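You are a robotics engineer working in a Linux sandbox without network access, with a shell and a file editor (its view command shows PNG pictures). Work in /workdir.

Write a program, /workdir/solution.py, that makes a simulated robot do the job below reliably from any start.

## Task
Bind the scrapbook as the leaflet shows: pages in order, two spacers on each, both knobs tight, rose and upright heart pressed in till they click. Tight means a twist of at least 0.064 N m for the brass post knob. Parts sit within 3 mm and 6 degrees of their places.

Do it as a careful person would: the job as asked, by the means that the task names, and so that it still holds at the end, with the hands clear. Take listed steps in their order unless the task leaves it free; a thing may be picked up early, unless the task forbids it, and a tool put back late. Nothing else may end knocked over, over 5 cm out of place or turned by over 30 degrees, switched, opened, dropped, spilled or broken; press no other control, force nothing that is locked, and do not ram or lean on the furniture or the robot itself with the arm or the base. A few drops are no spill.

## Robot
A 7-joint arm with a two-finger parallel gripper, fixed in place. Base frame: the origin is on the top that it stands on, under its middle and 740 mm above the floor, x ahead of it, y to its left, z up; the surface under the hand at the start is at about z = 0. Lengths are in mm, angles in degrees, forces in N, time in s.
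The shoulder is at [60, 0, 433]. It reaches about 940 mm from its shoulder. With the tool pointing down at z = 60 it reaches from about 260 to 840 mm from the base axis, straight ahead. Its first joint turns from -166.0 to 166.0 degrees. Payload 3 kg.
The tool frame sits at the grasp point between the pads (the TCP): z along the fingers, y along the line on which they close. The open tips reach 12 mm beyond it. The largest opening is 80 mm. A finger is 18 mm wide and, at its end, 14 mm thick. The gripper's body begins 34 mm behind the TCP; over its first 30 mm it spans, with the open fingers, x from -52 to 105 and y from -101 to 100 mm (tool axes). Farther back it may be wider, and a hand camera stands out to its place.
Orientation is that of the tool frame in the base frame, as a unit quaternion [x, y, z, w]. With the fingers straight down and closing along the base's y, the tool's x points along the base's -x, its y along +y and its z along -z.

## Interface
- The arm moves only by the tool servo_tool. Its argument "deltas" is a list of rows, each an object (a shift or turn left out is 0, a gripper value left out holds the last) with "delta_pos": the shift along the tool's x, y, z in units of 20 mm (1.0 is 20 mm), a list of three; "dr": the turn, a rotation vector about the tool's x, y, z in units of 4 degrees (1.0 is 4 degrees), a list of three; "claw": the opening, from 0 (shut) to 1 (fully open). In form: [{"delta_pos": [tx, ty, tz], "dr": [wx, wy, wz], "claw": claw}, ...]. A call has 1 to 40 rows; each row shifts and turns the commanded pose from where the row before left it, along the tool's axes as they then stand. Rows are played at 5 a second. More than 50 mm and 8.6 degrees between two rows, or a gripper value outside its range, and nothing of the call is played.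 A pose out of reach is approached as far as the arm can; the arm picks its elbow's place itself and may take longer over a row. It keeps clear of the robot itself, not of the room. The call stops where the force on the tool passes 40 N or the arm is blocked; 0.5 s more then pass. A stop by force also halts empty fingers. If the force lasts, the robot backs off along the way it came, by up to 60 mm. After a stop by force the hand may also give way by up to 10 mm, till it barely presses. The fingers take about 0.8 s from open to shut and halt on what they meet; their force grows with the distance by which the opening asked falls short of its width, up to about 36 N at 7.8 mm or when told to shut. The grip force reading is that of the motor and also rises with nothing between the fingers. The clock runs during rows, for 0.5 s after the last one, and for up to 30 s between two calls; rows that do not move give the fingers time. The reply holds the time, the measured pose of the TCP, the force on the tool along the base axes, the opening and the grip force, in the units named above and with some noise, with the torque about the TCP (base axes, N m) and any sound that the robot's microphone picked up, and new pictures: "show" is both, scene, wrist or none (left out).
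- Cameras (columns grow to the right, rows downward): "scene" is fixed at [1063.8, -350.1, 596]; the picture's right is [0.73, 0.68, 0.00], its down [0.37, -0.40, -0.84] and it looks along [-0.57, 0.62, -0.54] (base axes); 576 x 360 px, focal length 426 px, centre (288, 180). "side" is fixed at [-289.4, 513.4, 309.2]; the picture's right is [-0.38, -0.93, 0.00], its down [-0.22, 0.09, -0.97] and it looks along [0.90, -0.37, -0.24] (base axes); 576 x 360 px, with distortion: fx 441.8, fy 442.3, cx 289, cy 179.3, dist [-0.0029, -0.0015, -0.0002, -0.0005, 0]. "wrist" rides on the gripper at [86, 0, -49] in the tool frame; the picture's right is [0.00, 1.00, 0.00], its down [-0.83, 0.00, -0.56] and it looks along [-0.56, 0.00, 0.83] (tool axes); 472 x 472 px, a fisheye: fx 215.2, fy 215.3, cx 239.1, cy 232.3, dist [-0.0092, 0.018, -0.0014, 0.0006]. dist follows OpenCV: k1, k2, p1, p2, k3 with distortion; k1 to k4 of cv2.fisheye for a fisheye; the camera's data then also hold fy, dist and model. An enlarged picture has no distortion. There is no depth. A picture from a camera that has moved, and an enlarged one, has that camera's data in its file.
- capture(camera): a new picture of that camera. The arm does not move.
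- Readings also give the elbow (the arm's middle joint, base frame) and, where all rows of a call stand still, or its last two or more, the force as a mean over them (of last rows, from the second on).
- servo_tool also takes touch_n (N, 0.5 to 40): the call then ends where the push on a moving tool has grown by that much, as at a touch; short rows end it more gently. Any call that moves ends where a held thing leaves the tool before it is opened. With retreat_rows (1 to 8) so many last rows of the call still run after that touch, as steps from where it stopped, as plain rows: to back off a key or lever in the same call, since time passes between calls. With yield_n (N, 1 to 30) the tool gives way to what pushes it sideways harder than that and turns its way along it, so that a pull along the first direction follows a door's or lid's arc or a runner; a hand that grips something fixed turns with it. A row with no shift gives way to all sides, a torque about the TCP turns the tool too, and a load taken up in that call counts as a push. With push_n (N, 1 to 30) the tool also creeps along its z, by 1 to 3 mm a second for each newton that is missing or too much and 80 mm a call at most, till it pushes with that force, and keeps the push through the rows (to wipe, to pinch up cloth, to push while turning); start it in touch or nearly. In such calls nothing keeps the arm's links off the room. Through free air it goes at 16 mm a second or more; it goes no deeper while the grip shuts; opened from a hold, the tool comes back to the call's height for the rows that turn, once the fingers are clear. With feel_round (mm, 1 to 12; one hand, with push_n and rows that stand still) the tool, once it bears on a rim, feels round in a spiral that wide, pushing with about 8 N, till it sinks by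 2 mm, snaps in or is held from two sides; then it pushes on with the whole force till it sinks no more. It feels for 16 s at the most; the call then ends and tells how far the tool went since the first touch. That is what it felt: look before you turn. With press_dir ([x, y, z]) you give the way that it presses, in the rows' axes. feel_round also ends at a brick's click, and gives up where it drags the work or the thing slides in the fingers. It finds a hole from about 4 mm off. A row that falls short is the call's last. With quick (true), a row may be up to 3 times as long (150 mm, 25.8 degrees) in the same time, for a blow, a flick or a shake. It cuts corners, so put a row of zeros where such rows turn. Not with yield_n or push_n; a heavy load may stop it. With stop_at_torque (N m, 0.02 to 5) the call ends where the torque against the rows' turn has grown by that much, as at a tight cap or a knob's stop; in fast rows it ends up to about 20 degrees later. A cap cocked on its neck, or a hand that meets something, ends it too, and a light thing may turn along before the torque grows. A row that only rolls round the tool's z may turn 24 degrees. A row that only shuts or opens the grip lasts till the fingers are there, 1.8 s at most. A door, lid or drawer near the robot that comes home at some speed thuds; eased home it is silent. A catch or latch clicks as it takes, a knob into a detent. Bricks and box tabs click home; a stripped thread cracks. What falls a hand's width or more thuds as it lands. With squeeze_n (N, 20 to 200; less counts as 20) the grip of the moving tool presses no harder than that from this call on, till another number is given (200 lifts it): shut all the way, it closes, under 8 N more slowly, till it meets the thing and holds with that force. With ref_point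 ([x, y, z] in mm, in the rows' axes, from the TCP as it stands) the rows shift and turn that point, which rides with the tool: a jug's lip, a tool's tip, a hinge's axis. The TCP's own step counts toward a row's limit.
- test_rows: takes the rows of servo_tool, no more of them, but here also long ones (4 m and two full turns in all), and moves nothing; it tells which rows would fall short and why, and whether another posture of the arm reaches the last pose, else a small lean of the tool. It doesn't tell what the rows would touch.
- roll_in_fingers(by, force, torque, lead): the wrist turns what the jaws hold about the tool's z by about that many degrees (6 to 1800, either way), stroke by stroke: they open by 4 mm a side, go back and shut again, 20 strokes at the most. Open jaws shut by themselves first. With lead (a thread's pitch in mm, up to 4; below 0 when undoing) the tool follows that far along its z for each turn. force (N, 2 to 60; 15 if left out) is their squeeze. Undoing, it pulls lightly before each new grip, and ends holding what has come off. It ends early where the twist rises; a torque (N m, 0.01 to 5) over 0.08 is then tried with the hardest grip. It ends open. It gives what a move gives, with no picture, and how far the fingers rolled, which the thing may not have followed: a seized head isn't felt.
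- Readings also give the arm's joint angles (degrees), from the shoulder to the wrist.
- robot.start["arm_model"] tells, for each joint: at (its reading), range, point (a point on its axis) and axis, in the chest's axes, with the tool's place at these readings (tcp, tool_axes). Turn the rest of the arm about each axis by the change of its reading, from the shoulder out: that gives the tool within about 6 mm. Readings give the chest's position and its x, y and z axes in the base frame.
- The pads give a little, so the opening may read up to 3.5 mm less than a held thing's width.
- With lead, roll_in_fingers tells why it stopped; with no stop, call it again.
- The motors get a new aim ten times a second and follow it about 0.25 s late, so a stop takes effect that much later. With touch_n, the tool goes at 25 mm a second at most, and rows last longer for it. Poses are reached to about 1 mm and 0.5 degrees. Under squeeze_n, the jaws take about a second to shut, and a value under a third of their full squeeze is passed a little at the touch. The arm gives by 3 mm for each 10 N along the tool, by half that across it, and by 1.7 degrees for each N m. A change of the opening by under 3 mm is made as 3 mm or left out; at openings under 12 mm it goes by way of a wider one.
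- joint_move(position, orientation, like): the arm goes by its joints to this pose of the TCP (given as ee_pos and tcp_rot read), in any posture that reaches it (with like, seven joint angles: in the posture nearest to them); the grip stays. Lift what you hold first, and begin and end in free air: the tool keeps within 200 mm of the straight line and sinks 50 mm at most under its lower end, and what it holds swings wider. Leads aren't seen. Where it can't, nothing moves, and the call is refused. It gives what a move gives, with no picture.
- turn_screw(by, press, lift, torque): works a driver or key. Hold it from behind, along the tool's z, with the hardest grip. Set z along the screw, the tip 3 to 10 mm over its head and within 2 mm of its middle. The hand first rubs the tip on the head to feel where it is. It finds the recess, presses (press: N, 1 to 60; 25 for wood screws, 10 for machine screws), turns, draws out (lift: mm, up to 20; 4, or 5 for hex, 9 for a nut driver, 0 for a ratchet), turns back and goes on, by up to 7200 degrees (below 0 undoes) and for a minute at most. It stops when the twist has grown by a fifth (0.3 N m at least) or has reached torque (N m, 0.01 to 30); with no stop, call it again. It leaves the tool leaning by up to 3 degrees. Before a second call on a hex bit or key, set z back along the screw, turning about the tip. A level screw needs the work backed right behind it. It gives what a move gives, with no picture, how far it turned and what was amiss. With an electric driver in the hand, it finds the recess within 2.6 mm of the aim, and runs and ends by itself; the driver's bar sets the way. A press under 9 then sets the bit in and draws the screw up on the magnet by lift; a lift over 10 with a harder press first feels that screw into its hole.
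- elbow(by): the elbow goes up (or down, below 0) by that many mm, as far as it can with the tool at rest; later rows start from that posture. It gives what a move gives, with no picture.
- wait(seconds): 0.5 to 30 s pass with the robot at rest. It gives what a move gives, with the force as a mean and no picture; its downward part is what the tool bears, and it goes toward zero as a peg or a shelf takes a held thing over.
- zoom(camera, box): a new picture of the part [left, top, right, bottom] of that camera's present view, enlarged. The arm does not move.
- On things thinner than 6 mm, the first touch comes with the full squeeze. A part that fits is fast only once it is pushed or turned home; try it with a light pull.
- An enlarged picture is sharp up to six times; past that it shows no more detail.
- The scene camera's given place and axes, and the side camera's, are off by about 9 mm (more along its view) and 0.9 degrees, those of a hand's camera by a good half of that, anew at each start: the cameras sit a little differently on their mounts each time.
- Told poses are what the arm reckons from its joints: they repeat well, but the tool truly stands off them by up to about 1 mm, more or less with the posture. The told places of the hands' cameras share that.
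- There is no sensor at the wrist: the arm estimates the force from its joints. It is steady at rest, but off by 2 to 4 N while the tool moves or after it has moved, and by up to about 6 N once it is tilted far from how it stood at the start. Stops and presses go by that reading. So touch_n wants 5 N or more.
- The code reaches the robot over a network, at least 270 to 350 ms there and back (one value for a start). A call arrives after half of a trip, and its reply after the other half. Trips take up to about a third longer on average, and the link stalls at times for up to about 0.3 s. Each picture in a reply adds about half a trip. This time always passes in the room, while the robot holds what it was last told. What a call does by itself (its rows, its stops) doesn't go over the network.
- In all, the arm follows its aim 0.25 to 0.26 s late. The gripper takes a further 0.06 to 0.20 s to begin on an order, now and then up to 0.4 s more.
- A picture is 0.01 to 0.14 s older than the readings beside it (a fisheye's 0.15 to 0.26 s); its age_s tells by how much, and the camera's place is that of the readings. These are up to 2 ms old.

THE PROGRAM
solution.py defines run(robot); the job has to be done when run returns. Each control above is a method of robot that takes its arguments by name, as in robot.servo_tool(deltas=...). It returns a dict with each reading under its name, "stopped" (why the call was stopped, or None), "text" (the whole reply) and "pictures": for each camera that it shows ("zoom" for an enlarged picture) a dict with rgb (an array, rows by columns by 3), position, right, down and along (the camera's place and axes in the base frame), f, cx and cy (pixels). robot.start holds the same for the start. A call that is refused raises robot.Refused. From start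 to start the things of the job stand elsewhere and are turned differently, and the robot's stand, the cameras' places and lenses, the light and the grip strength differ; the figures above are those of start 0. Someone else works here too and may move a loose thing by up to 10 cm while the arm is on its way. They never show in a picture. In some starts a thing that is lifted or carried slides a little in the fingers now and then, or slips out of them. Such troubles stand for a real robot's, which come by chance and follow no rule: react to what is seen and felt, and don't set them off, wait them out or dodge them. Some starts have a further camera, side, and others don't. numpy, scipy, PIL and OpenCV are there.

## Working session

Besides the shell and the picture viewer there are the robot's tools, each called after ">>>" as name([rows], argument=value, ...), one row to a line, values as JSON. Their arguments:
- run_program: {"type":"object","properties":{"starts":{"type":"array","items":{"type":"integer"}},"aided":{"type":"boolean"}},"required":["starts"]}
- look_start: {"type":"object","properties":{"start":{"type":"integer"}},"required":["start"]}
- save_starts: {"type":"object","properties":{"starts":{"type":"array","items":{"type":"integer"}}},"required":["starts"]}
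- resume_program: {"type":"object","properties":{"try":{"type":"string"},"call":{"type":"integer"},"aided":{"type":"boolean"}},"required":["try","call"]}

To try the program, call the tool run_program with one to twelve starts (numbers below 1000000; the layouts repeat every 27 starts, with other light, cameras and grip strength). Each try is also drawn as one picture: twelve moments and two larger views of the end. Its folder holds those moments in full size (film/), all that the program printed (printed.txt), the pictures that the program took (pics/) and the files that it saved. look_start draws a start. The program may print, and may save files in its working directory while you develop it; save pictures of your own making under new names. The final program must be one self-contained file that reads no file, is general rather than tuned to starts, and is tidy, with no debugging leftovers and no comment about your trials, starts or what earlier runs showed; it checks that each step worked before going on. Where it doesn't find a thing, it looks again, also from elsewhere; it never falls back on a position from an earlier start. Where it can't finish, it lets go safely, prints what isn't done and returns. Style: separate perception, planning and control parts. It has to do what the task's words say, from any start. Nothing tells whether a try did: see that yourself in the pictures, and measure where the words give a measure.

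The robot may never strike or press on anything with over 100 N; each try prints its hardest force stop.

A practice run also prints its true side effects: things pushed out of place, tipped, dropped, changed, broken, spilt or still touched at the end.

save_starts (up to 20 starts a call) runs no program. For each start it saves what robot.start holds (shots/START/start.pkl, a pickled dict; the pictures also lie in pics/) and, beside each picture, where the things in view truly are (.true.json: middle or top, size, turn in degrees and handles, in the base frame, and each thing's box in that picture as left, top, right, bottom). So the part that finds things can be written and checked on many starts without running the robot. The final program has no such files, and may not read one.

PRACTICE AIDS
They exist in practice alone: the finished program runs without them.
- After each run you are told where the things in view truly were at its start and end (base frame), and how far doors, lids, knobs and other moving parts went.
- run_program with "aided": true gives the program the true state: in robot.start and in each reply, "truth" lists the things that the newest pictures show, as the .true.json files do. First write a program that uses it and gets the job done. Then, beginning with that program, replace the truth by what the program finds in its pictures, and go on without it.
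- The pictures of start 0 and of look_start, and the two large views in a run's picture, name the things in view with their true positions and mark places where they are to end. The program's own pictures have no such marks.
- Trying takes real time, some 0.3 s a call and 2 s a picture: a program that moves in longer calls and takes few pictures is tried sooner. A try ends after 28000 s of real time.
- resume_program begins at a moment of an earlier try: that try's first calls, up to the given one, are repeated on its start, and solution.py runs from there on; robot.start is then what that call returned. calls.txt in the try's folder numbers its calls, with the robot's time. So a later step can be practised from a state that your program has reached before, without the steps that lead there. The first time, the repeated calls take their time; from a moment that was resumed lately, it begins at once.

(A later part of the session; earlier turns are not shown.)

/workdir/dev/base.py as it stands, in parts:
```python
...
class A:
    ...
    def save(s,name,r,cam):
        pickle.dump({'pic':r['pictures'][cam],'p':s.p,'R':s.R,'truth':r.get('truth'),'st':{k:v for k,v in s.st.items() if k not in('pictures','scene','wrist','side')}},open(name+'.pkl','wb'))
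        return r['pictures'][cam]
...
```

>>> run_program(starts=[0,2,3,5,6,7,9,13], aided=true)

```text
start 0: the program ran to its end; ended at 13 s after 12 calls; force stops 0; side effects: none; picture: runs/011_start0/film.png
truly, at the start (base frame, mm): pink album page middle [184.0, 375.0, 16.0], turned 109.0 degrees; pearl spacer middle [546.0, 82.0, 4.0], turned -26.0 degrees; pearl spacer middle [342.0, 73.0, 4.0], turned 50.0 degrees; green album page middle [786.0, 102.0, 15.0], turned 143.0 degrees; pearl spacer middle [370.0, 258.0, 15.0], turned -76.0 degrees; pearl spacer middle [323.0, 210.0, 15.0], turned -155.0 degrees; yellow album page middle [222.0, 204.0, 16.0], turned 80.0 degrees; pearl spacer middle [559.0, 198.0, 15.0], turned 175.0 degrees; pearl spacer middle [558.0, 361.0, 15.0], turned -22.0 degrees; blue album page middle [737.0, 321.0, 16.0], turned -115.0 degrees; pearl spacer middle [277.0, 306.0, 15.0], turned -29.0 degrees; pearl spacer middle [350.0, 298.0, 15.0], turned 125.0 degrees; front cover middle [470.0, 321.0, 17.0], turned 0.0 degrees; brass post knob middle [582.0, 154.0, 19.0], turned 63.0 degrees; brass post knob middle [598.0, 210.0, 19.0], turned 0.0 degrees; red paper rose middle [578.0, 263.0, 23.0], turned -24.0 degrees
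truly, at the end (base frame, mm): pink album page middle [184.0, 375.0, 16.0], turned 109.0 degrees; pearl spacer middle [546.0, 82.0, 4.0], turned -26.0 degrees; pearl spacer middle [342.0, 73.0, 4.0], turned 50.0 degrees; green album page middle [786.0, 102.0, 15.0], turned 143.0 degrees; pearl spacer middle [370.0, 258.0, 15.0], turned -76.0 degrees; pearl spacer middle [323.0, 210.0, 15.0], turned -155.0 degrees; yellow album page middle [222.0, 204.0, 16.0], turned 80.0 degrees; pearl spacer middle [559.0, 198.0, 15.0], turned 175.0 degrees; pearl spacer middle [558.0, 361.0, 15.0], turned -22.0 degrees; blue album page middle [737.0, 321.0, 16.0], turned -115.0 degrees; pearl spacer middle [277.0, 306.0, 15.0], turned -29.0 degrees; pearl spacer middle [350.0, 298.0, 15.0], turned 125.0 degrees; front cover middle [470.0, 321.0, 17.0], turned 0.0 degrees; brass post knob middle [582.0, 154.0, 19.0], turned 63.0 degrees; brass post knob middle [598.0, 210.0, 19.0], turned 0.0 degrees; red paper rose middle [578.0, 263.0, 23.0], turned -24.0 degrees

start 2: the program ran to its end; ended at 16 s after 12 calls; force stops 0; side effects: none; picture: runs/011_start2/film.png
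truly, at the start (base frame, mm): pink album page middle [845.0, 308.0, 16.0], turned -124.0 degrees; pearl spacer middle [407.0, 190.0, 8.0], turned 167.0 degrees; pearl spacer middle [451.0, 272.0, 4.0], turned 46.0 degrees; green album page middle [319.0, 21.0, 16.0], turned -21.0 degrees; pearl spacer middle [638.0, 256.0, 15.0], turned -135.0 degrees; pearl spacer middle [605.0, 223.0, 15.0], turned -135.0 degrees; yellow album page middle [685.0, 356.0, 16.0], turned -135.0 degrees; pearl spacer middle [673.0, 220.0, 15.0], turned -135.0 degrees; pearl spacer middle [733.0, 213.0, 15.0], turned 160.0 degrees; blue album page middle [389.0, -193.0, 16.0], turned 75.0 degrees; pearl spacer middle [696.0, 161.0, 15.0], turned -85.0 degrees; pearl spacer middle [750.0, 151.0, 15.0], turned -29.0 degrees; front cover middle [602.0, 77.0, 17.0], turned -135.0 degrees; brass post knob middle [398.0, 118.0, 19.0], turned -92.0 degrees; brass post knob middle [433.0, 65.0, 19.0], turned -135.0 degrees; red paper rose middle [479.0, 18.0, 28.0], turned -135.0 degrees
truly, at the end (base frame, mm): pink album page middle [845.0, 308.0, 16.0], turned -124.0 degrees; pearl spacer middle [407.0, 190.0, 8.0], turned 167.0 degrees; pearl spacer middle [451.0, 272.0, 4.0], turned 46.0 degrees; green album page middle [319.0, 21.0, 16.0], turned -21.0 degrees; pearl spacer middle [638.0, 256.0, 15.0], turned -135.0 degrees; pearl spacer middle [605.0, 223.0, 15.0], turned -135.0 degrees; yellow album page middle [685.0, 356.0, 16.0], turned -135.0 degrees; pearl spacer middle [673.0, 220.0, 15.0], turned -135.0 degrees; pearl spacer middle [733.0, 213.0, 15.0], turned 160.0 degrees; blue album page middle [389.0, -193.0, 16.0], turned 75.0 degrees; pearl spacer middle [696.0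, 161.0, 15.0], turned -85.0 degrees; pearl spacer middle [750.0, 151.0, 15.0], turned -29.0 degrees; front cover middle [602.0, 77.0, 17.0], turned -135.0 degrees; brass post knob middle [398.0, 118.0, 19.0], turned -92.0 degrees; brass post knob middle [433.0, 65.0, 19.0], turned -135.0 degrees; red paper rose middle [479.0, 18.0, 28.0], turned -135.0 degrees

start 3: the program ran to its end; ended at 12 s after 12 calls; force stops 0; side effects: none; picture: runs/011_start3/film.png
truly, at the start (base frame, mm): pink album page middle [314.0, 211.0, 16.0], turned 0.0 degrees; pearl spacer middle [437.0, -26.0, 4.0], turned -176.0 degrees; pearl spacer middle [671.0, -81.0, 4.0], turned -180.0 degrees; green album page middle [842.0, 0.0, 15.0], turned -141.0 degrees; pearl spacer middle [427.0, 273.0, 15.0], turned -143.0 degrees; pearl spacer middle [428.0, 165.0, 15.0], turned 148.0 degrees; yellow album page middle [296.0, 97.0, 16.0], turned -172.0 degrees; pearl spacer middle [276.0, 289.0, 4.0], turned -119.0 degrees; pearl spacer middle [391.0, 304.0, 7.0], turned 6.0 degrees; blue album page middle [869.0, 221.0, 16.0], turned -142.0 degrees; pearl spacer middle [463.0, 182.0, 15.0], turned 111.0 degrees; pearl spacer middle [483.0, 286.0, 8.0], turned 50.0 degrees; front cover middle [570.0, 221.0, 17.0], turned 0.0 degrees; brass post knob middle [681.0, 31.0, 19.0], turned 59.0 degrees; brass post knob middle [698.0, 110.0, 19.0], turned 0.0 degrees; red paper rose middle [677.0, 180.0, 22.0], turned 96.0 degrees
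truly, at the end (base frame, mm): pink album page middle [314.0, 211.0, 16.0], turned 0.0 degrees; pearl spacer middle [437.0, -26.0, 4.0], turned -176.0 degrees; pearl spacer middle [671.0, -81.0, 4.0], turned -180.0 degrees; green album page middle [842.0, 0.0, 15.0], turned -141.0 degrees; pearl spacer middle [427.0, 273.0, 15.0], turned -143.0 degrees; pearl spacer middle [428.0, 165.0, 15.0], turned 148.0 degrees; yellow album page middle [296.0, 97.0, 16.0], turned -172.0 degrees; pearl spacer middle [276.0, 289.0, 4.0], turned -119.0 degrees; pearl spacer middle [391.0, 304.0, 7.0], turned 6.0 degrees; blue album page middle [869.0, 221.0, 16.0], turned -142.0 degrees; pearl spacer middle [463.0, 182.0, 15.0], turned 111.0 degrees; pearl spacer middle [483.0, 286.0, 8.0], turned 50.0 degrees; front cover middle [570.0, 221.0, 17.0], turned 0.0 degrees; brass post knob middle [681.0, 31.0, 19.0], turned 59.0 degrees; brass post knob middle [698.0, 110.0, 19.0], turned 0.0 degrees; red paper rose middle [677.0, 180.0, 22.0], turned 96.0 degrees

start 5: the program ran to its end; ended at 13 s after 12 calls; force stops 0; side effects: none; picture: runs/011_start5/film.png
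truly, at the start (base frame, mm): pink album page middle [803.0, -388.0, 16.0], turned -162.0 degrees; pearl spacer middle [566.0, -111.0, 4.0], turned -50.0 degrees; pearl spacer middle [407.0, -136.0, 4.0], turned -32.0 degrees; green album page middle [215.0, -163.0, 16.0], turned -43.0 degrees; pearl spacer middle [594.0, -406.0, 15.0], turned -70.0 degrees; pearl spacer middle [666.0, -416.0, 15.0], turned 156.0 degrees; yellow album page middle [794.0, -233.0, 16.0], turned -75.0 degrees; pearl spacer middle [617.0, -238.0, 15.0], turned 175.0 degrees; pearl spacer middle [604.0, -277.0, 15.0], turned -24.0 degrees; blue album page middle [154.0, -437.0, 15.0], turned -48.0 degrees; pearl spacer middle [700.0, -300.0, 15.0], turned 98.0 degrees; pearl spacer middle [697.0, -361.0, 15.0], turned -19.0 degrees; front cover middle [480.0, -371.0, 17.0], turned -180.0 degrees; brass post knob middle [374.0, -198.0, 19.0], turned -149.0 degrees; brass post knob middle [367.0, -272.0, 19.0], turned 76.0 degrees; red paper rose middle [351.0, -325.0, 28.0], turned 180.0 degrees
truly, at the end (base frame, mm): pink album page middle [803.0, -388.0, 16.0], turned -162.0 degrees; pearl spacer middle [566.0, -111.0, 4.0], turned -50.0 degrees; pearl spacer middle [407.0, -136.0, 4.0], turned -32.0 degrees; green album page middle [215.0, -163.0, 16.0], turned -43.0 degrees; pearl spacer middle [594.0, -406.0, 15.0], turned -70.0 degrees; pearl spacer middle [666.0, -416.0, 15.0], turned 156.0 degrees; yellow album page middle [794.0, -233.0, 16.0], turned -75.0 degrees; pearl spacer middle [617.0, -238.0, 15.0], turned 175.0 degrees; pearl spacer middle [604.0, -277.0, 15.0], turned -24.0 degrees; blue album page middle [154.0, -437.0, 15.0], turned -48.0 degrees; pearl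 spacer middle [700.0, -300.0, 15.0], turned 98.0 degrees; pearl spacer middle [697.0, -361.0, 15.0], turned -19.0 degrees; front cover middle [480.0, -371.0, 17.0], turned -180.0 degrees; brass post knob middle [374.0, -198.0, 19.0], turned -149.0 degrees; brass post knob middle [367.0, -272.0, 19.0], turned 76.0 degrees; red paper rose middle [351.0, -325.0, 28.0], turned 180.0 degrees

start 6: the program ran to its end; ended at 13 s after 12 calls; force stops 0; side effects: none; picture: runs/011_start6/film.png
truly, at the start (base frame, mm): pink album page middle [-5.0, 339.0, 16.0], turned 55.0 degrees; pearl spacer middle [264.0, 281.0, 15.0], turned 99.0 degrees; pearl spacer middle [341.0, 312.0, 4.0], turned 126.0 degrees; green album page middle [531.0, 494.0, 12.0], turned 36.0 degrees; pearl spacer middle [132.0, 453.0, 15.0], turned -44.0 degrees; pearl spacer middle [76.0, 440.0, 15.0], turned 174.0 degrees; yellow album page middle [163.0, 281.0, 16.0], turned 45.0 degrees; pearl spacer middle [193.0, 415.0, 15.0], turned 80.0 degrees; pearl spacer middle [84.0, 306.0, 15.0], turned 139.0 degrees; blue album page middle [445.0, 698.0, 16.0], turned 18.0 degrees; pearl spacer middle [158.0, 373.0, 15.0], turned 81.0 degrees; pearl spacer middle [173.0, 484.0, 15.0], turned 45.0 degrees; front cover middle [247.0, 559.0, 17.0], turned 45.0 degrees; brass post knob middle [446.0, 542.0, 19.0], turned -22.0 degrees; brass post knob middle [403.0, 583.0, 19.0], turned -9.0 degrees; red paper rose middle [370.0, 618.0, 28.0], turned 45.0 degrees
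truly, at the end (base frame, mm): pink album page middle [-5.0, 339.0, 16.0], turned 55.0 degrees; pearl spacer middle [264.0, 281.0, 15.0], turned 99.0 degrees; pearl spacer middle [341.0, 312.0, 4.0], turned 126.0 degrees; green album page middle [531.0, 494.0, 12.0], turned 36.0 degrees; pearl spacer middle [132.0, 453.0, 15.0], turned -44.0 degrees; pearl spacer middle [76.0, 440.0, 15.0], turned 174.0 degrees; yellow album page middle [163.0, 281.0, 16.0], turned 45.0 degrees; pearl spacer middle [193.0, 415.0, 15.0], turned 80.0 degrees; pearl spacer middle [84.0, 306.0, 15.0], turned 139.0 degrees; blue album page middle [445.0, 698.0, 16.0], turned 18.0 degrees; pearl spacer middle [158.0, 373.0, 15.0], turned 81.0 degrees; pearl spacer middle [173.0, 484.0, 15.0], turned 45.0 degrees; front cover middle [247.0, 559.0, 17.0], turned 45.0 degrees; brass post knob middle [446.0, 542.0, 19.0], turned -22.0 degrees; brass post knob middle [403.0, 583.0, 19.0], turned -9.0 degrees; red paper rose middle [370.0, 618.0, 28.0], turned 45.0 degrees

start 7: the program ran to its end; ended at 12 s after 12 calls; force stops 0; side effects: none; picture: runs/011_start7/film.png
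truly, at the start (base frame, mm): pink album page middle [166.0, 356.0, 16.0], turned -172.0 degrees; pearl spacer middle [358.0, 213.0, 15.0], turned -121.0 degrees; pearl spacer middle [261.0, 149.0, 7.0], turned 168.0 degrees; green album page middle [792.0, 203.0, 16.0], turned -35.0 degrees; pearl spacer middle [382.0, 410.0, 15.0], turned 101.0 degrees; pearl spacer middle [377.0, 249.0, 15.0], turned 50.0 degrees; yellow album page middle [214.0, 233.0, 16.0], turned 0.0 degrees; pearl spacer middle [285.0, 332.0, 15.0], turned -143.0 degrees; pearl spacer middle [333.0, 416.0, 15.0], turned -70.0 degrees; blue album page middle [777.0, 359.0, 16.0], turned 24.0 degrees; pearl spacer middle [564.0, 276.0, 15.0], turned 42.0 degrees; pearl spacer middle [329.0, 286.0, 15.0], turned -18.0 degrees; front cover middle [470.0, 371.0, 17.0], turned 0.0 degrees; brass post knob middle [597.0, 140.0, 11.0], turned -1.0 degrees; brass post knob middle [598.0, 260.0, 19.0], turned 0.0 degrees; red paper rose middle [599.0, 325.0, 28.0], turned 0.0 degrees
truly, at the end (base frame, mm): pink album page middle [166.0, 356.0, 16.0], turned -172.0 degrees; pearl spacer middle [358.0, 213.0, 15.0], turned -121.0 degrees; pearl spacer middle [261.0, 149.0, 7.0], turned 168.0 degrees; green album page middle [792.0, 203.0, 16.0], turned -35.0 degrees; pearl spacer middle [382.0, 410.0, 15.0], turned 101.0 degrees; pearl spacer middle [377.0, 249.0, 15.0], turned 50.0 degrees; yellow album page middle [214.0, 233.0, 16.0], turned 0.0 degrees; pearl spacer middle [285.0, 332.0, 15.0], turned -143.0 degrees; pearl spacer middle [333.0, 416.0, 15.0], turned -70.0 degrees; blue album page middle [777.0, 359.0, 16.0], turned 24.0 degrees; pearl spacer middle [564.0, 276.0, 15.0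], turned 42.0 degrees; pearl spacer middle [329.0, 286.0, 15.0], turned -18.0 degrees; front cover middle [470.0, 371.0, 17.0], turned 0.0 degrees; brass post knob middle [597.0, 140.0, 11.0], turned -1.0 degrees; brass post knob middle [598.0, 260.0, 19.0], turned 0.0 degrees; red paper rose middle [599.0, 325.0, 28.0], turned 0.0 degrees

start 9: the program ran to its end; ended at 13 s after 12 calls; force stops 0; side effects: none; picture: runs/011_start9/film.png
truly, at the start (base frame, mm): pink album page middle [214.0, 261.0, 16.0], turned 0.0 degrees; pearl spacer middle [366.0, -7.0, 4.0], turned -111.0 degrees; pearl spacer middle [483.0, 5.0, 4.0], turned 176.0 degrees; green album page middle [743.0, 66.0, 16.0], turned -114.0 degrees; pearl spacer middle [373.0, 230.0, 15.0], turned -100.0 degrees; pearl spacer middle [379.0, 177.0, 15.0], turned -113.0 degrees; yellow album page middle [214.0, 133.0, 16.0], turned 0.0 degrees; pearl spacer middle [264.0, 342.0, 7.0], turned -13.0 degrees; pearl spacer middle [365.0, 143.0, 15.0], turned -146.0 degrees; blue album page middle [744.0, 288.0, 16.0], turned 89.0 degrees; pearl spacer middle [345.0, 263.0, 15.0], turned -125.0 degrees; pearl spacer middle [322.0, 301.0, 15.0], turned -115.0 degrees; front cover middle [470.0, 271.0, 17.0], turned 0.0 degrees; brass post knob middle [822.0, 225.0, 11.0], turned 65.0 degrees; brass post knob middle [598.0, 160.0, 19.0], turned 0.0 degrees; red paper rose middle [609.0, 214.0, 22.0], turned -62.0 degrees
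truly, at the end (base frame, mm): pink album page middle [214.0, 261.0, 16.0], turned 0.0 degrees; pearl spacer middle [366.0, -7.0, 4.0], turned -111.0 degrees; pearl spacer middle [483.0, 5.0, 4.0], turned 176.0 degrees; green album page middle [743.0, 66.0, 16.0], turned -114.0 degrees; pearl spacer middle [373.0, 230.0, 15.0], turned -100.0 degrees; pearl spacer middle [379.0, 177.0, 15.0], turned -113.0 degrees; yellow album page middle [214.0, 133.0, 16.0], turned 0.0 degrees; pearl spacer middle [264.0, 342.0, 7.0], turned -13.0 degrees; pearl spacer middle [365.0, 143.0, 15.0], turned -146.0 degrees; blue album page middle [744.0, 288.0, 16.0], turned 89.0 degrees; pearl spacer middle [345.0, 263.0, 15.0], turned -125.0 degrees; pearl spacer middle [322.0, 301.0, 15.0], turned -115.0 degrees; front cover middle [470.0, 271.0, 17.0], turned 0.0 degrees; brass post knob middle [822.0, 225.0, 11.0], turned 65.0 degrees; brass post knob middle [598.0, 160.0, 19.0], turned 0.0 degrees; red paper rose middle [609.0, 214.0, 22.0], turned -62.0 degrees

start 13: the program ran to its end; ended at 13 s after 12 calls; force stops 0; side effects: none; picture: runs/011_start13/film.png
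truly, at the start (base frame, mm): pink album page middle [155.0, 396.0, 16.0], turned 42.0 degrees; pearl spacer middle [421.0, 169.0, 15.0], turned 105.0 degrees; pearl spacer middle [519.0, 123.0, 4.0], turned 84.0 degrees; green album page middle [788.0, 152.0, 15.0], turned 157.0 degrees; pearl spacer middle [306.0, 315.0, 15.0], turned 13.0 degrees; pearl spacer middle [340.0, 422.0, 15.0], turned -108.0 degrees; yellow album page middle [214.0, 233.0, 16.0], turned 0.0 degrees; pearl spacer middle [372.0, 423.0, 15.0], turned 0.0 degrees; pearl spacer middle [442.0, 323.0, 15.0], turned -100.0 degrees; blue album page middle [747.0, 397.0, 16.0], turned 175.0 degrees; pearl spacer middle [363.0, 291.0, 15.0], turned -104.0 degrees; pearl spacer middle [324.0, 272.0, 15.0], turned 60.0 degrees; front cover middle [472.0, 395.0, 17.0], turned 0.0 degrees; brass post knob middle [726.0, 317.0, 19.0], turned 135.0 degrees; brass post knob middle [598.0, 260.0, 19.0], turned 0.0 degrees; red paper rose middle [599.0, 325.0, 28.0], turned 0.0 degrees
truly, at the end (base frame, mm): pink album page middle [155.0, 396.0, 16.0], turned 42.0 degrees; pearl spacer middle [421.0, 169.0, 15.0], turned 105.0 degrees; pearl spacer middle [519.0, 123.0, 4.0], turned 84.0 degrees; green album page middle [788.0, 152.0, 15.0], turned 157.0 degrees; pearl spacer middle [306.0, 315.0, 15.0], turned 13.0 degrees; pearl spacer middle [340.0, 422.0, 15.0], turned -108.0 degrees; yellow album page middle [214.0, 233.0, 16.0], turned 0.0 degrees; pearl spacer middle [372.0, 423.0, 15.0], turned 0.0 degrees; pearl spacer middle [442.0, 323.0, 15.0], turned -100.0 degrees; blue album page middle [747.0, 397.0, 16.0], turned 175.0 degrees; pearl spacer middle [363.0, 291.0, 15.0], turned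 -104.0 degrees; pearl spacer middle [324.0, 272.0, 15.0], turned 60.0 degrees; front cover middle [472.0, 395.0, 17.0], turned 0.0 degrees; brass post knob middle [726.0, 317.0, 19.0], turned 135.0 degrees; brass post knob middle [598.0, 260.0, 19.0], turned 0.0 degrees; red paper rose middle [599.0, 325.0, 28.0], turned 0.0 degrees
```

```bash
cd /workdir && ls && ls src dev runs tmp | head -100 && cat src/a_head.py
```

```text
dev
pics
runs
shots
solution.py
src
start0
tmp
dev:
ba.py
base.py
e1.py
e2.py
e3.py
e4.py
e5.py
e6.py
geo.py
rec.py
s1.py

runs:
002_start1
003_start4
004_start4
005_start4
006_start4
007_start4
008_start4
009_start4
010_start1
010_start10
010_start11
010_start13
010_start19
010_start7
011_start0
011_start13
011_start2
011_start3
011_start5
011_start6
011_start7
011_start9

src:
a_head.py

tmp:
a.png
m_scene.png
m_side.png
m_wrist.png
mont.py
ps.txt
show.py
truth.txt
"""Binds the scrapbook: four pages with two spacers each, front cover, two knobs, rose and heart.

Lengths are in mm, angles in degrees, forces in N. A pose is a 4 x 4 matrix in the base frame.
The file has five parts: geometry and the kit's measures, perception, planning, control, the job.
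"""
import itertools

import cv2
import numpy as np
from scipy import ndimage
from scipy.optimize import least_squares
from scipy.spatial.transform import Rotation

cv2.setNumThreads(1)


class Trouble(Exception):
    """A step did not work out; the caller may look again and try anew."""


# ======================================================================================
# Geometry
# ======================================================================================

X, Y, UP = np.eye(3)


def unit(v):
    v = np.asarray(v, float)
    return v / (np.linalg.norm(v, axis=-1, keepdims=True) + 1e-12)


def wrap(degrees):
    return (degrees + 180.0) % 360.0 - 180.0


def bearing(v):
    return float(np.degrees(np.arctan2(v[1], v[0])))


def angle(a, b):
    return float(np.degrees(np.arccos(np.clip(unit(a) @ unit(b), -1, 1))))


def spin(axis, degrees):
    return cv2.Rodrigues(np.asarray(axis, float) * np.radians(degrees))[0]


def turn_between(a, b):
    """The shortest rotation that takes direction a to direction b."""
    axis = np.cross(a, b)
    if np.linalg.norm(axis) < 1e-9:
        axis = np.cross(a, X if abs(a[0]) < 0.9 else Y)
    return spin(unit(axis), angle(a, b))


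def pose(axes=np.eye(3), at=(0, 0, 0)):
    matrix = np.eye(4)
    matrix[:3, :3], matrix[:3, 3] = axes, at
    return matrix


def level_pose(at, yaw):
    return pose(spin(UP, yaw), at)


def apply(matrix, points):
    return np.asarray(points, float) @ matrix[:3, :3].T + matrix[:3, 3]


def shifted(matrix, by):
    return pose(matrix[:3, :3], matrix[:3, 3] + by)


def raised(matrix, by):
    return shifted(matrix, by * UP)


def backed(hand, by):
    """The hand drawn back along its own fingers."""
    return shifted(hand, -by * hand[:3, 2])


def tilt(matrix):
    return angle(matrix[:3, 2], UP)


def yaw(matrix):
    return bearing(matrix[:3, 0])


def apart(a, b):
    """Distance and angle between two poses."""
    turn = np.linalg.norm(Rotation.from_matrix(a[:3, :3].T @ b[:3, :3]).as_rotvec(degrees=True))
    return float(np.linalg.norm(a[:3, 3] - b[:3, 3])), float(turn)


def hand_axes(heading, pitch=0.0):
    """Fingers down, camera side towards the heading; a pitch above 0 lifts the camera side."""
    return spin(UP, heading) @ np.diag([1.0, -1.0, -1.0]) @ spin(Y, pitch)


def heading_change(a, b):
    """The part of the rotation from pose a to pose b that is a turn about the vertical."""
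    quaternion = Rotation.from_matrix(b[:3, :3] @ a[:3, :3].T).as_quat()
    return wrap(2 * np.degrees(np.arctan2(quaternion[2], quaternion[3])))


def line(a, b, step, turn_step, turn=None):
    """Poses from a (left out) to b on a straight line; turn says which way round the hand goes."""
    turn = heading_change(a, b) if turn is None else turn
    lean = Rotation.from_matrix(spin(UP, -turn) @ b[:3, :3] @ a[:3, :3].T).as_rotvec(degrees=True)
    shift = b[:3, 3] - a[:3, 3]
    count = int(np.ceil(max(np.linalg.norm(shift) / step,
                            np.hypot(turn, np.linalg.norm(lean)) / turn_step, 1)))
    return [pose(spin(UP, turn * t) @ spin(lean, t) @ a[:3, :3], a[:3, 3] + t * shift)
            for t in np.arange(1, count + 1) / count]


def ring(radius, z, count=24, at=(0.0, 0.0)):
    turn = np.arange(count) * 2 * np.pi / count
    return np.c_[at[0] + radius * np.cos(turn), at[1] + radius * np.sin(turn), np.full(count, z)]


def rectangle(x0, x1, y0, y1, z):
    return np.array([[x0, y0, z], [x1, y0, z], [x1, y1, z], [x0, y1, z]], float)


def lattice(x0, x1, y0, y1, z, step):
    xs, ys = (np.linspace(a, b, int(abs(b - a) / step) + 2) for a, b in ((x0, x1), (y0, y1)))
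    return np.array([[x, y, z] for x in xs for y in ys])


def along(corners, step, closed=True):
    """Evenly spread points on a polygon, and the polygon's direction at each."""
    corners = np.vstack([corners, corners[:1]]) if closed else np.asarray(corners, float)
    sides = np.diff(corners, axis=0)
    ends = np.cumsum(np.linalg.norm(sides, axis=1))
    count = max(2, int(ends[-1] / step))
    spots = (np.arange(count) + 0.5) * ends[-1] / count
    side = np.searchsorted(ends, spots)
    way = unit(sides[side])
    return corners[side + 1] - way * (ends[side] - spots)[:, None], way
```

```bash
cd /workdir && cat dev/rec.py dev/s1.py dev/geo.py tmp/show.py
```

```text
# ---- development wrapper
import pickle as _pickle, time as _time
class Recorder:
    def __init__(self, robot):
        self._r, self.start, self.Refused = robot, robot.start, robot.Refused
        self._f = open('replies.pkl', 'wb'); self._t = open('log.txt', 'w'); self._n = 0; self._t0 = _time.time()
        _pickle.dump(('start', {}, robot.start), self._f)
    def say(self, *a):
        print(*a, file=self._t, flush=True)
    def __getattr__(self, name):
        def call(**k):
            self._n += 1
            short = {a: (len(b) if a == 'deltas' else b) for a, b in k.items()}
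            try:
                r = getattr(self._r, name)(**k)
            except self.Refused as e:
                _pickle.dump((name, k, str(e)), self._f); self.say('  #%d' % self._n, name, short, 'REFUSED', e); raise
            _pickle.dump((name, k, r), self._f); self._f.flush()
            text = ' ; '.join(l for l in r['text'].split('\n') if not l.startswith(('chest', 'elbow', 'tcp_rot', 'joints allow')))
            self.say('  #%d w%d' % (self._n, _time.time() - self._t0), name, short, text)
            return r
        return call
def run(robot):
    robot=Recorder(robot)
    r=robot.start
    aim=pose(Rotation.from_quat(r['tcp_rot']).as_matrix(),r['ee_pos'])
    def move(*goals):
        nonlocal aim
        rows=[]
        for g in goals:
            for p in line(aim,g,45,8):
                d=np.linalg.inv(aim)@p
                rows.append({'delta_pos':(d[:3,3]/20).tolist(),'dr':(Rotation.from_matrix(d[:3,:3]).as_rotvec(degrees=True)/4).tolist()}); aim=p
        robot.test_rows(deltas=rows[:40])
        for i in range(0,len(rows),40): r=robot.servo_tool(deltas=rows[i:i+40])
        now=pose(Rotation.from_quat(r['tcp_rot']).as_matrix(),r['ee_pos'])
        if r['stopped'] or apart(now,aim)[0]>3: aim=now; print('short',r['text'][-200:])
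    b=bearing(aim[:3,3])
    up=aim.copy(); up[2,3]=360
    move(up,pose(hand_axes(b+180,30),spin(UP,b)@[450,0,450]))
    robot.capture(camera='wrist')
    T={t['name']:t for t in r['truth']}
    c=np.array(T['front cover']['centre']); v=np.array(T['blue album page']['centre'])+T['green album page']['centre']-np.array(T['pink album page']['centre'])-T['yellow album page']['centre']
    K=level_pose([c[0],c[1],0],round(bearing(v)/45)*45)@pose(at=(0,-126,0))
    for x in sorted((-220,0,220),key=lambda x:np.linalg.norm(apply(K,[x,0,0])-aim[:3,3])):
        cam=apply(K,[x,-10,330]); 
        d=np.hypot(cam[0],cam[1]); cam[:2]*=np.clip(d,420,720)/d
        A=hand_axes(yaw(K)-90,15)
        move(pose(A,cam-A@[86,0,-49]))
        robot.capture(camera='wrist')
import pickle, numpy as np, cv2, sys
from PIL import Image
from scipy.spatial.transform import Rotation as Rot
np.set_printoptions(precision=2, suppress=True, linewidth=160)
X=np.array([-0.451,-1.991,9.453,0.489,0.165,-0.039])
class V:
    def __init__(s,n,x=X):
        d=pickle.load(open(n+'.pkl','rb')); p=d['pic']; s.p=p; s.d=d
        M=np.array([p['right'],p['down'],p['along']]).T; u,_,v=np.linalg.svd(M); A=u@v
        s.c=p['position']+A@x[:3]; s.A=A@Rot.from_rotvec(x[3:],degrees=True).as_matrix(); s.rgb=p['rgb']
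    def proj(s,P):
        q=(np.asarray(P,float)-s.c)@s.A; p=s.p
        if p.get('model')=='fisheye':
            r=np.hypot(q[...,0],q[...,1]); t=np.arctan2(r,q[...,2]); k=p['dist']; t=t*(1+k[0]*t**2+k[1]*t**4+k[2]*t**6+k[3]*t**8)
            return np.stack([p['cx']+p['f']*t*q[...,0]/r-.5,p['cy']+p['fy']*t*q[...,1]/r-.5],-1)
        return np.stack([p['cx']+p['f']*q[...,0]/q[...,2]-.5,p['cy']+p['f']*q[...,1]/q[...,2]-.5],-1)
    def ray(s,u,v):
        p=s.p; r=s.A@np.array([(u+.5-p['cx'])/p['f'],(v+.5-p['cy'])/p['f'],1]); return r/np.linalg.norm(r)
    def plane(s,o,ex,ey,xr,yr,res=6,grid=10):
        xs=np.arange(xr[0],xr[1],1/res); ys=np.arange(yr[1],yr[0],-1/res)
        P=np.array(o,float)+xs[None,:,None]*np.array(ex)+ys[:,None,None]*np.array(ey)
        uv=s.proj(P).astype(np.float32); im=cv2.remap(s.rgb,uv[...,0],uv[...,1],cv2.INTER_CUBIC)
        if grid:
            g=im.copy()
            for x in np.arange(np.ceil(xr[0]/grid)*grid,xr[1],grid):
                c=int(round((x-xr[0])*res)); g[:,c]=(0,255,255); cv2.putText(im,'%g'%x,(c+2,10),0,.35,(255,255,0))
            for y in np.arange(np.ceil(yr[0]/grid)*grid,yr[1],grid):
                c=min(len(ys)-1,int(round((yr[1]-y)*res))); g[c]=(0,255,255); cv2.putText(im,'%g'%y,(2,c-2),0,.35,(255,255,0))
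            im=cv2.addWeighted(im,.7,g,.3,0)
        return im
def tri(rays):
    A=np.zeros((3,3)); b=np.zeros(3)
    for c,r in rays: M=np.eye(3)-np.outer(r,r); A+=M; b+=M@c
    return np.linalg.solve(A,b)
def show(ims,cols):
    h=max(i.shape[0] for i in ims); w=max(i.shape[1] for i in ims)
    rows=-(-len(ims)//cols); o=np.zeros((rows*h,cols*w,3),np.uint8)
    for k,i in enumerate(ims): o[k//cols*h:k//cols*h+i.shape[0],k%cols*w:k%cols*w+i.shape[1]]=i
    Image.fromarray(o).save('/workdir/tmp/a.png')
import sys,pickle,numpy as np,cv2
from PIL import Image
def load(n):
    if n.endswith('.pkl'): 
        d=pickle.load(open(n,'rb')); return (d['pic'] if 'pic' in d else d)['rgb']
    return np.array(Image.open(n).convert('RGB'))
cols=int(sys.argv[1]); ims=[]
for n in sys.argv[2:]:
    im=load(n).copy(); cv2.putText(im,n.split('/')[-1][:-4],(3,14),0,0.5,(255,255,0),1); ims.append(im)
h=max(i.shape[0] for i in ims); w=max(i.shape[1] for i in ims)
rows=-(-len(ims)//cols); o=np.zeros((rows*h,cols*w,3),np.uint8)
for k,i in enumerate(ims): o[k//cols*h:k//cols*h+i.shape[0],k%cols*w:k%cols*w+i.shape[1]]=i
Image.fromarray(o).save('/workdir/tmp/a.png')
```

```bash
cd /workdir && cat > dev/data.py <<'EOF'
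import pickle, numpy as np, cv2
from PIL import Image
np.set_printoptions(precision=2, suppress=True, linewidth=170)
def load(run):
    out=[]
    with open('/workdir/runs/%s/replies.pkl'%run,'rb') as f:
        while True:
            try: out.append(pickle.load(f))
            except EOFError: return out
def pics(run):
    return [(i+0,n,k,r,list(r['pictures'].values())[0] if n!='start' else r['pictures']['wrist']) for i,(n,k,r) in enumerate(load(run)) if isinstance(r,dict) and r.get('pictures')]
def show(ims,cols,name='a'):
    ims=[np.dstack([i]*3) if i.ndim==2 else i for i in ims]
    h=max(i.shape[0] for i in ims); w=max(i.shape[1] for i in ims)
    rows=-(-len(ims)//cols); o=np.zeros((rows*h,cols*w,3),np.uint8)
    for k,i in enumerate(ims): o[k//cols*h:k//cols*h+i.shape[0],k%cols*w:k%cols*w+i.shape[1]]=i
    Image.fromarray(o).save('/workdir/tmp/%s.png'%name)
EOF
cd dev && python -c "
from data import *
ims=[]
for s in (0,2,3):
    P=pics('011_start%d'%s)
    ims+=[p[4]['rgb'] for p in P[1:]]
show(ims,4)
print({k:v for k,v in P[1][4].items() if k!='rgb'})
print(P[1][3].keys())
"; cat ../tmp/truth.txt | head -60
```

```text
{'position': array([377.9, 129.1, 535.8]), 'right': array([-0.32,  0.95, -0.  ]), 'down': array([0.94, 0.32, 0.07]), 'along': array([ 0.07,  0.02, -1.  ]), 'f': 215.2, 'cx': 239.1, 'cy': 232.3, 'fy': 215.3, 'dist': array([-0.01,  0.02, -0.  ,  0.  ]), 'model': 'fisheye', 'age_s': 0.228}
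dict_keys(['stopped', 'text', 'taken', 'truth', 'pictures'])
0 [269.3, 464.4, 248.7] [0.0, 1.0, 0.0, 0.0] [1063.8 -350.1  596. ] 426.1 [-289.4  513.4  309.2] 215.2
     blue album page [737.0, 321.0, 16.0] [132.0, 90.0, 10.0] -115.0 0 [11.0, 22.0] {}
     brass post knob [582.0, 154.0, 19.0] [22.0, 22.0, 16.0] 63.0 0 [11.0, 27.0] {}
     brass post knob [598.0, 210.0, 19.0] [22.0, 22.0, 16.0] 0.0 0 [11.0, 27.0] {}
     front cover [470.0, 321.0, 17.0] [126.0, 96.0, 12.0] 0.0 0 [11.0, 23.0] {}
     green album page [786.0, 102.0, 15.0] [132.0, 90.0, 10.0] 143.0 8 [0.0, 30.0] {}
     pearl spacer [277.0, 306.0, 15.0] [16.0, 16.0, 8.0] -29.0 0 [11.0, 19.0] {}
     pearl spacer [323.0, 210.0, 15.0] [16.0, 16.0, 8.0] -155.0 0 [11.0, 19.0] {}
     pearl spacer [342.0, 73.0, 4.0] [16.0, 16.0, 8.0] 50.0 0 [0.0, 8.0] {}
     pearl spacer [350.0, 298.0, 15.0] [16.0, 16.0, 8.0] 125.0 0 [11.0, 19.0] {}
     pearl spacer [370.0, 258.0, 15.0] [16.0, 16.0, 8.0] -76.0 0 [11.0, 19.0] {}
     pearl spacer [546.0, 82.0, 4.0] [16.0, 16.0, 8.0] -26.0 180 [0.0, 8.0] {}
     pearl spacer [558.0, 361.0, 15.0] [16.0, 16.0, 8.0] -22.0 0 [11.0, 19.0] {}
     pearl spacer [559.0, 198.0, 15.0] [16.0, 16.0, 8.0] 175.0 0 [11.0, 19.0] {}
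     pink album page [184.0, 375.0, 16.0] [132.0, 90.0, 10.0] 109.0 0 [11.0, 22.0] {}
     red paper rose [578.0, 263.0, 23.0] [35.0, 36.0, 23.0] -24.0 0 [11.0, 34.0] {}
     yellow album page [222.0, 204.0, 16.0] [132.0, 90.0, 10.0] 80.0 0 [11.0, 22.0] {}
1 [444.2, 255.0, 332.2] [0.0, 1.0, 0.0, -0.001] [  29.8 -199.   845.9] 468.1 [-295.2  385.5  346.6] 215.2
     blue album page [829.0, 294.0, 16.0] [132.0, 90.0, 10.0] -73.0 0 [11.0, 22.0] {}
     brass post knob [632.0, 49.0, 12.0] [22.0, 22.0, 16.0] 59.0 44 [-4.0, 27.0] {}
     brass post knob [635.0, 145.0, 19.0] [22.0, 22.0, 16.0] -86.0 0 [11.0, 27.0] {}
     front cover [532.0, 266.0, 17.0] [126.0, 96.0, 12.0] -177.0 0 [11.0, 23.0] {}
     green album page [811.0, 118.0, 16.0] [132.0, 90.0, 10.0] -174.0 0 [11.0, 22.0] {}
     pearl spacer [299.0, 342.0, 7.0] [16.0, 16.0, 8.0] 3.0 90 [-3.0, 18.0] {}
     pearl spacer [354.0, 181.0, 15.0] [16.0, 16.0, 8.0] -9.0 0 [11.0, 19.0] {}
     pearl spacer [373.0, 282.0, 15.0] [16.0, 16.0, 8.0] 177.0 0 [11.0, 19.0] {}
     pearl spacer [376.0, 251.0, 15.0] [16.0, 16.0, 8.0] -26.0 0 [11.0, 19.0] {}
     pearl spacer [378.0, 325.0, 15.0] [16.0, 16.0, 8.0] -153.0 0 [11.0, 19.0] {}
     pearl spacer [396.0, 79.0, 15.0] [16.0, 16.0, 8.0] -155.0 0 [11.0, 19.0] {}
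     pearl spacer [425.0, 247.0, 15.0] [16.0, 16.0, 8.0] 57.0 0 [11.0, 19.0] {}
     pearl spacer [543.0, 10.0, 4.0] [16.0, 16.0, 8.0] -55.0 0 [0.0, 8.0] {}
     pink album page [264.0, 261.0, 16.0] [132.0, 90.0, 10.0] 0.0 0 [11.0, 22.0] {}
     red paper rose [649.0, 225.0, 28.0] [35.0, 36.0, 23.0] 0.0 0 [17.0, 40.0] {}
     yellow album page [264.0, 133.0, 16.0] [132.0, 90.0, 10.0] 0.0 0 [11.0, 22.0] {}
2 [269.3, 397.0, 327.4] [0.0, 1.0, 0.0, 0.0] [751.6 994.4 650. ] 472.8 [1278.1  643.4  474. ] 215.2
     blue album page [389.0, -193.0, 16.0] [132.0, 90.0, 10.0] 75.0 8 [0.0, 32.0] {}
     brass post knob [398.0, 118.0, 19.0] [22.0, 22.0, 16.0] -92.0 0 [11.0, 27.0] {}
     brass post knob [433.0, 65.0, 19.0] [22.0, 22.0, 16.0] -135.0 0 [11.0, 27.0] {}
     front cover [602.0, 77.0, 17.0] [126.0, 96.0, 12.0] -135.0 0 [11.0, 23.0] {}
     green album page [319.0, 21.0, 16.0] [132.0, 90.0, 10.0] -21.0 0 [11.0, 22.0] {}
     pearl spacer [407.0, 190.0, 8.0] [16.0, 16.0, 8.0] 167.0 59 [-3.0, 19.0] {}
     pearl spacer [451.0, 272.0, 4.0] [16.0, 16.0, 8.0] 46.0 0 [0.0, 8.0] {}
     pearl spacer [605.0, 223.0, 15.0] [16.0, 16.0, 8.0] -135.0 0 [11.0, 19.0] {}
     pearl spacer [638.0, 256.0, 15.0] [16.0, 16.0, 8.0] -135.0 0 [11.0, 19.0] {}
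     pearl spacer [673.0, 220.0, 15.0] [16.0, 16.0, 8.0] -135.0 0 [11.0, 19.0] {}
     pearl spacer [696.0, 161.0, 15.0] [16.0, 16.0, 8.0] -85.0 0 [11.0, 19.0] {}
     pearl spacer [733.0, 213.0, 15.0] [16.0, 16.0, 8.0] 160.0 0 [11.0, 19.0] {}
     pearl spacer [750.0, 151.0, 15.0] [16.0, 16.0, 8.0] -29.0 0 [11.0, 19.0] {}
     pink album page [845.0, 308.0, 16.0] [132.0, 90.0, 10.0] -124.0 0 [11.0, 22.0] {}
     red paper rose [479.0, 18.0, 28.0] [35.0, 36.0, 23.0] -135.0 0 [17.0, 40.0] {}
     yellow album page [685.0, 356.0, 16.0] [132.0, 90.0, 10.0] -135.0 0 [11.0, 22.0] {}
3 [459.2, 157.1, 318.7] [0.001, 1.0, 0.0, 0.0] [1152.5 -410.4  756.9] 494.5 [ -25.9 -604.6  434.3] 215.2
     blue album page [869.0, 221.0, 16.0] [132.0, 90.0, 10.0] -142.0 0 [11.0, 22.0] {}
     brass post knob [681.0, 31.0, 19.0] [22.0, 22.0, 16.0] 59.0 0 [11.0, 27.0] {}
     brass post knob [698.0, 110.0, 19.0] [22.0, 22.0, 16.0] 0.0 0 [11.0, 27.0] {}
     front cover [570.0, 221.0, 17.0] [126.0, 96.0, 12.0] 0.0 0 [11.0, 23.0] {}
     green album page [842.0, 0.0, 15.0] [132.0, 90.0, 10.0] -141.0 8 [-1.0, 31.0] {}
     pearl spacer [276.0, 289.0, 4.0] [16.0, 16.0, 8.0] -119.0 0 [0.0, 8.0] {}
     pearl spacer [391.0, 304.0, 7.0] [16.0, 16.0, 8.0] 6.0 90 [-3.0, 18.0] {}
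     pearl spacer [427.0, 273.0, 15.0] [16.0, 16.0, 8.0] -143.0 0 [11.0, 19.0] {}
```

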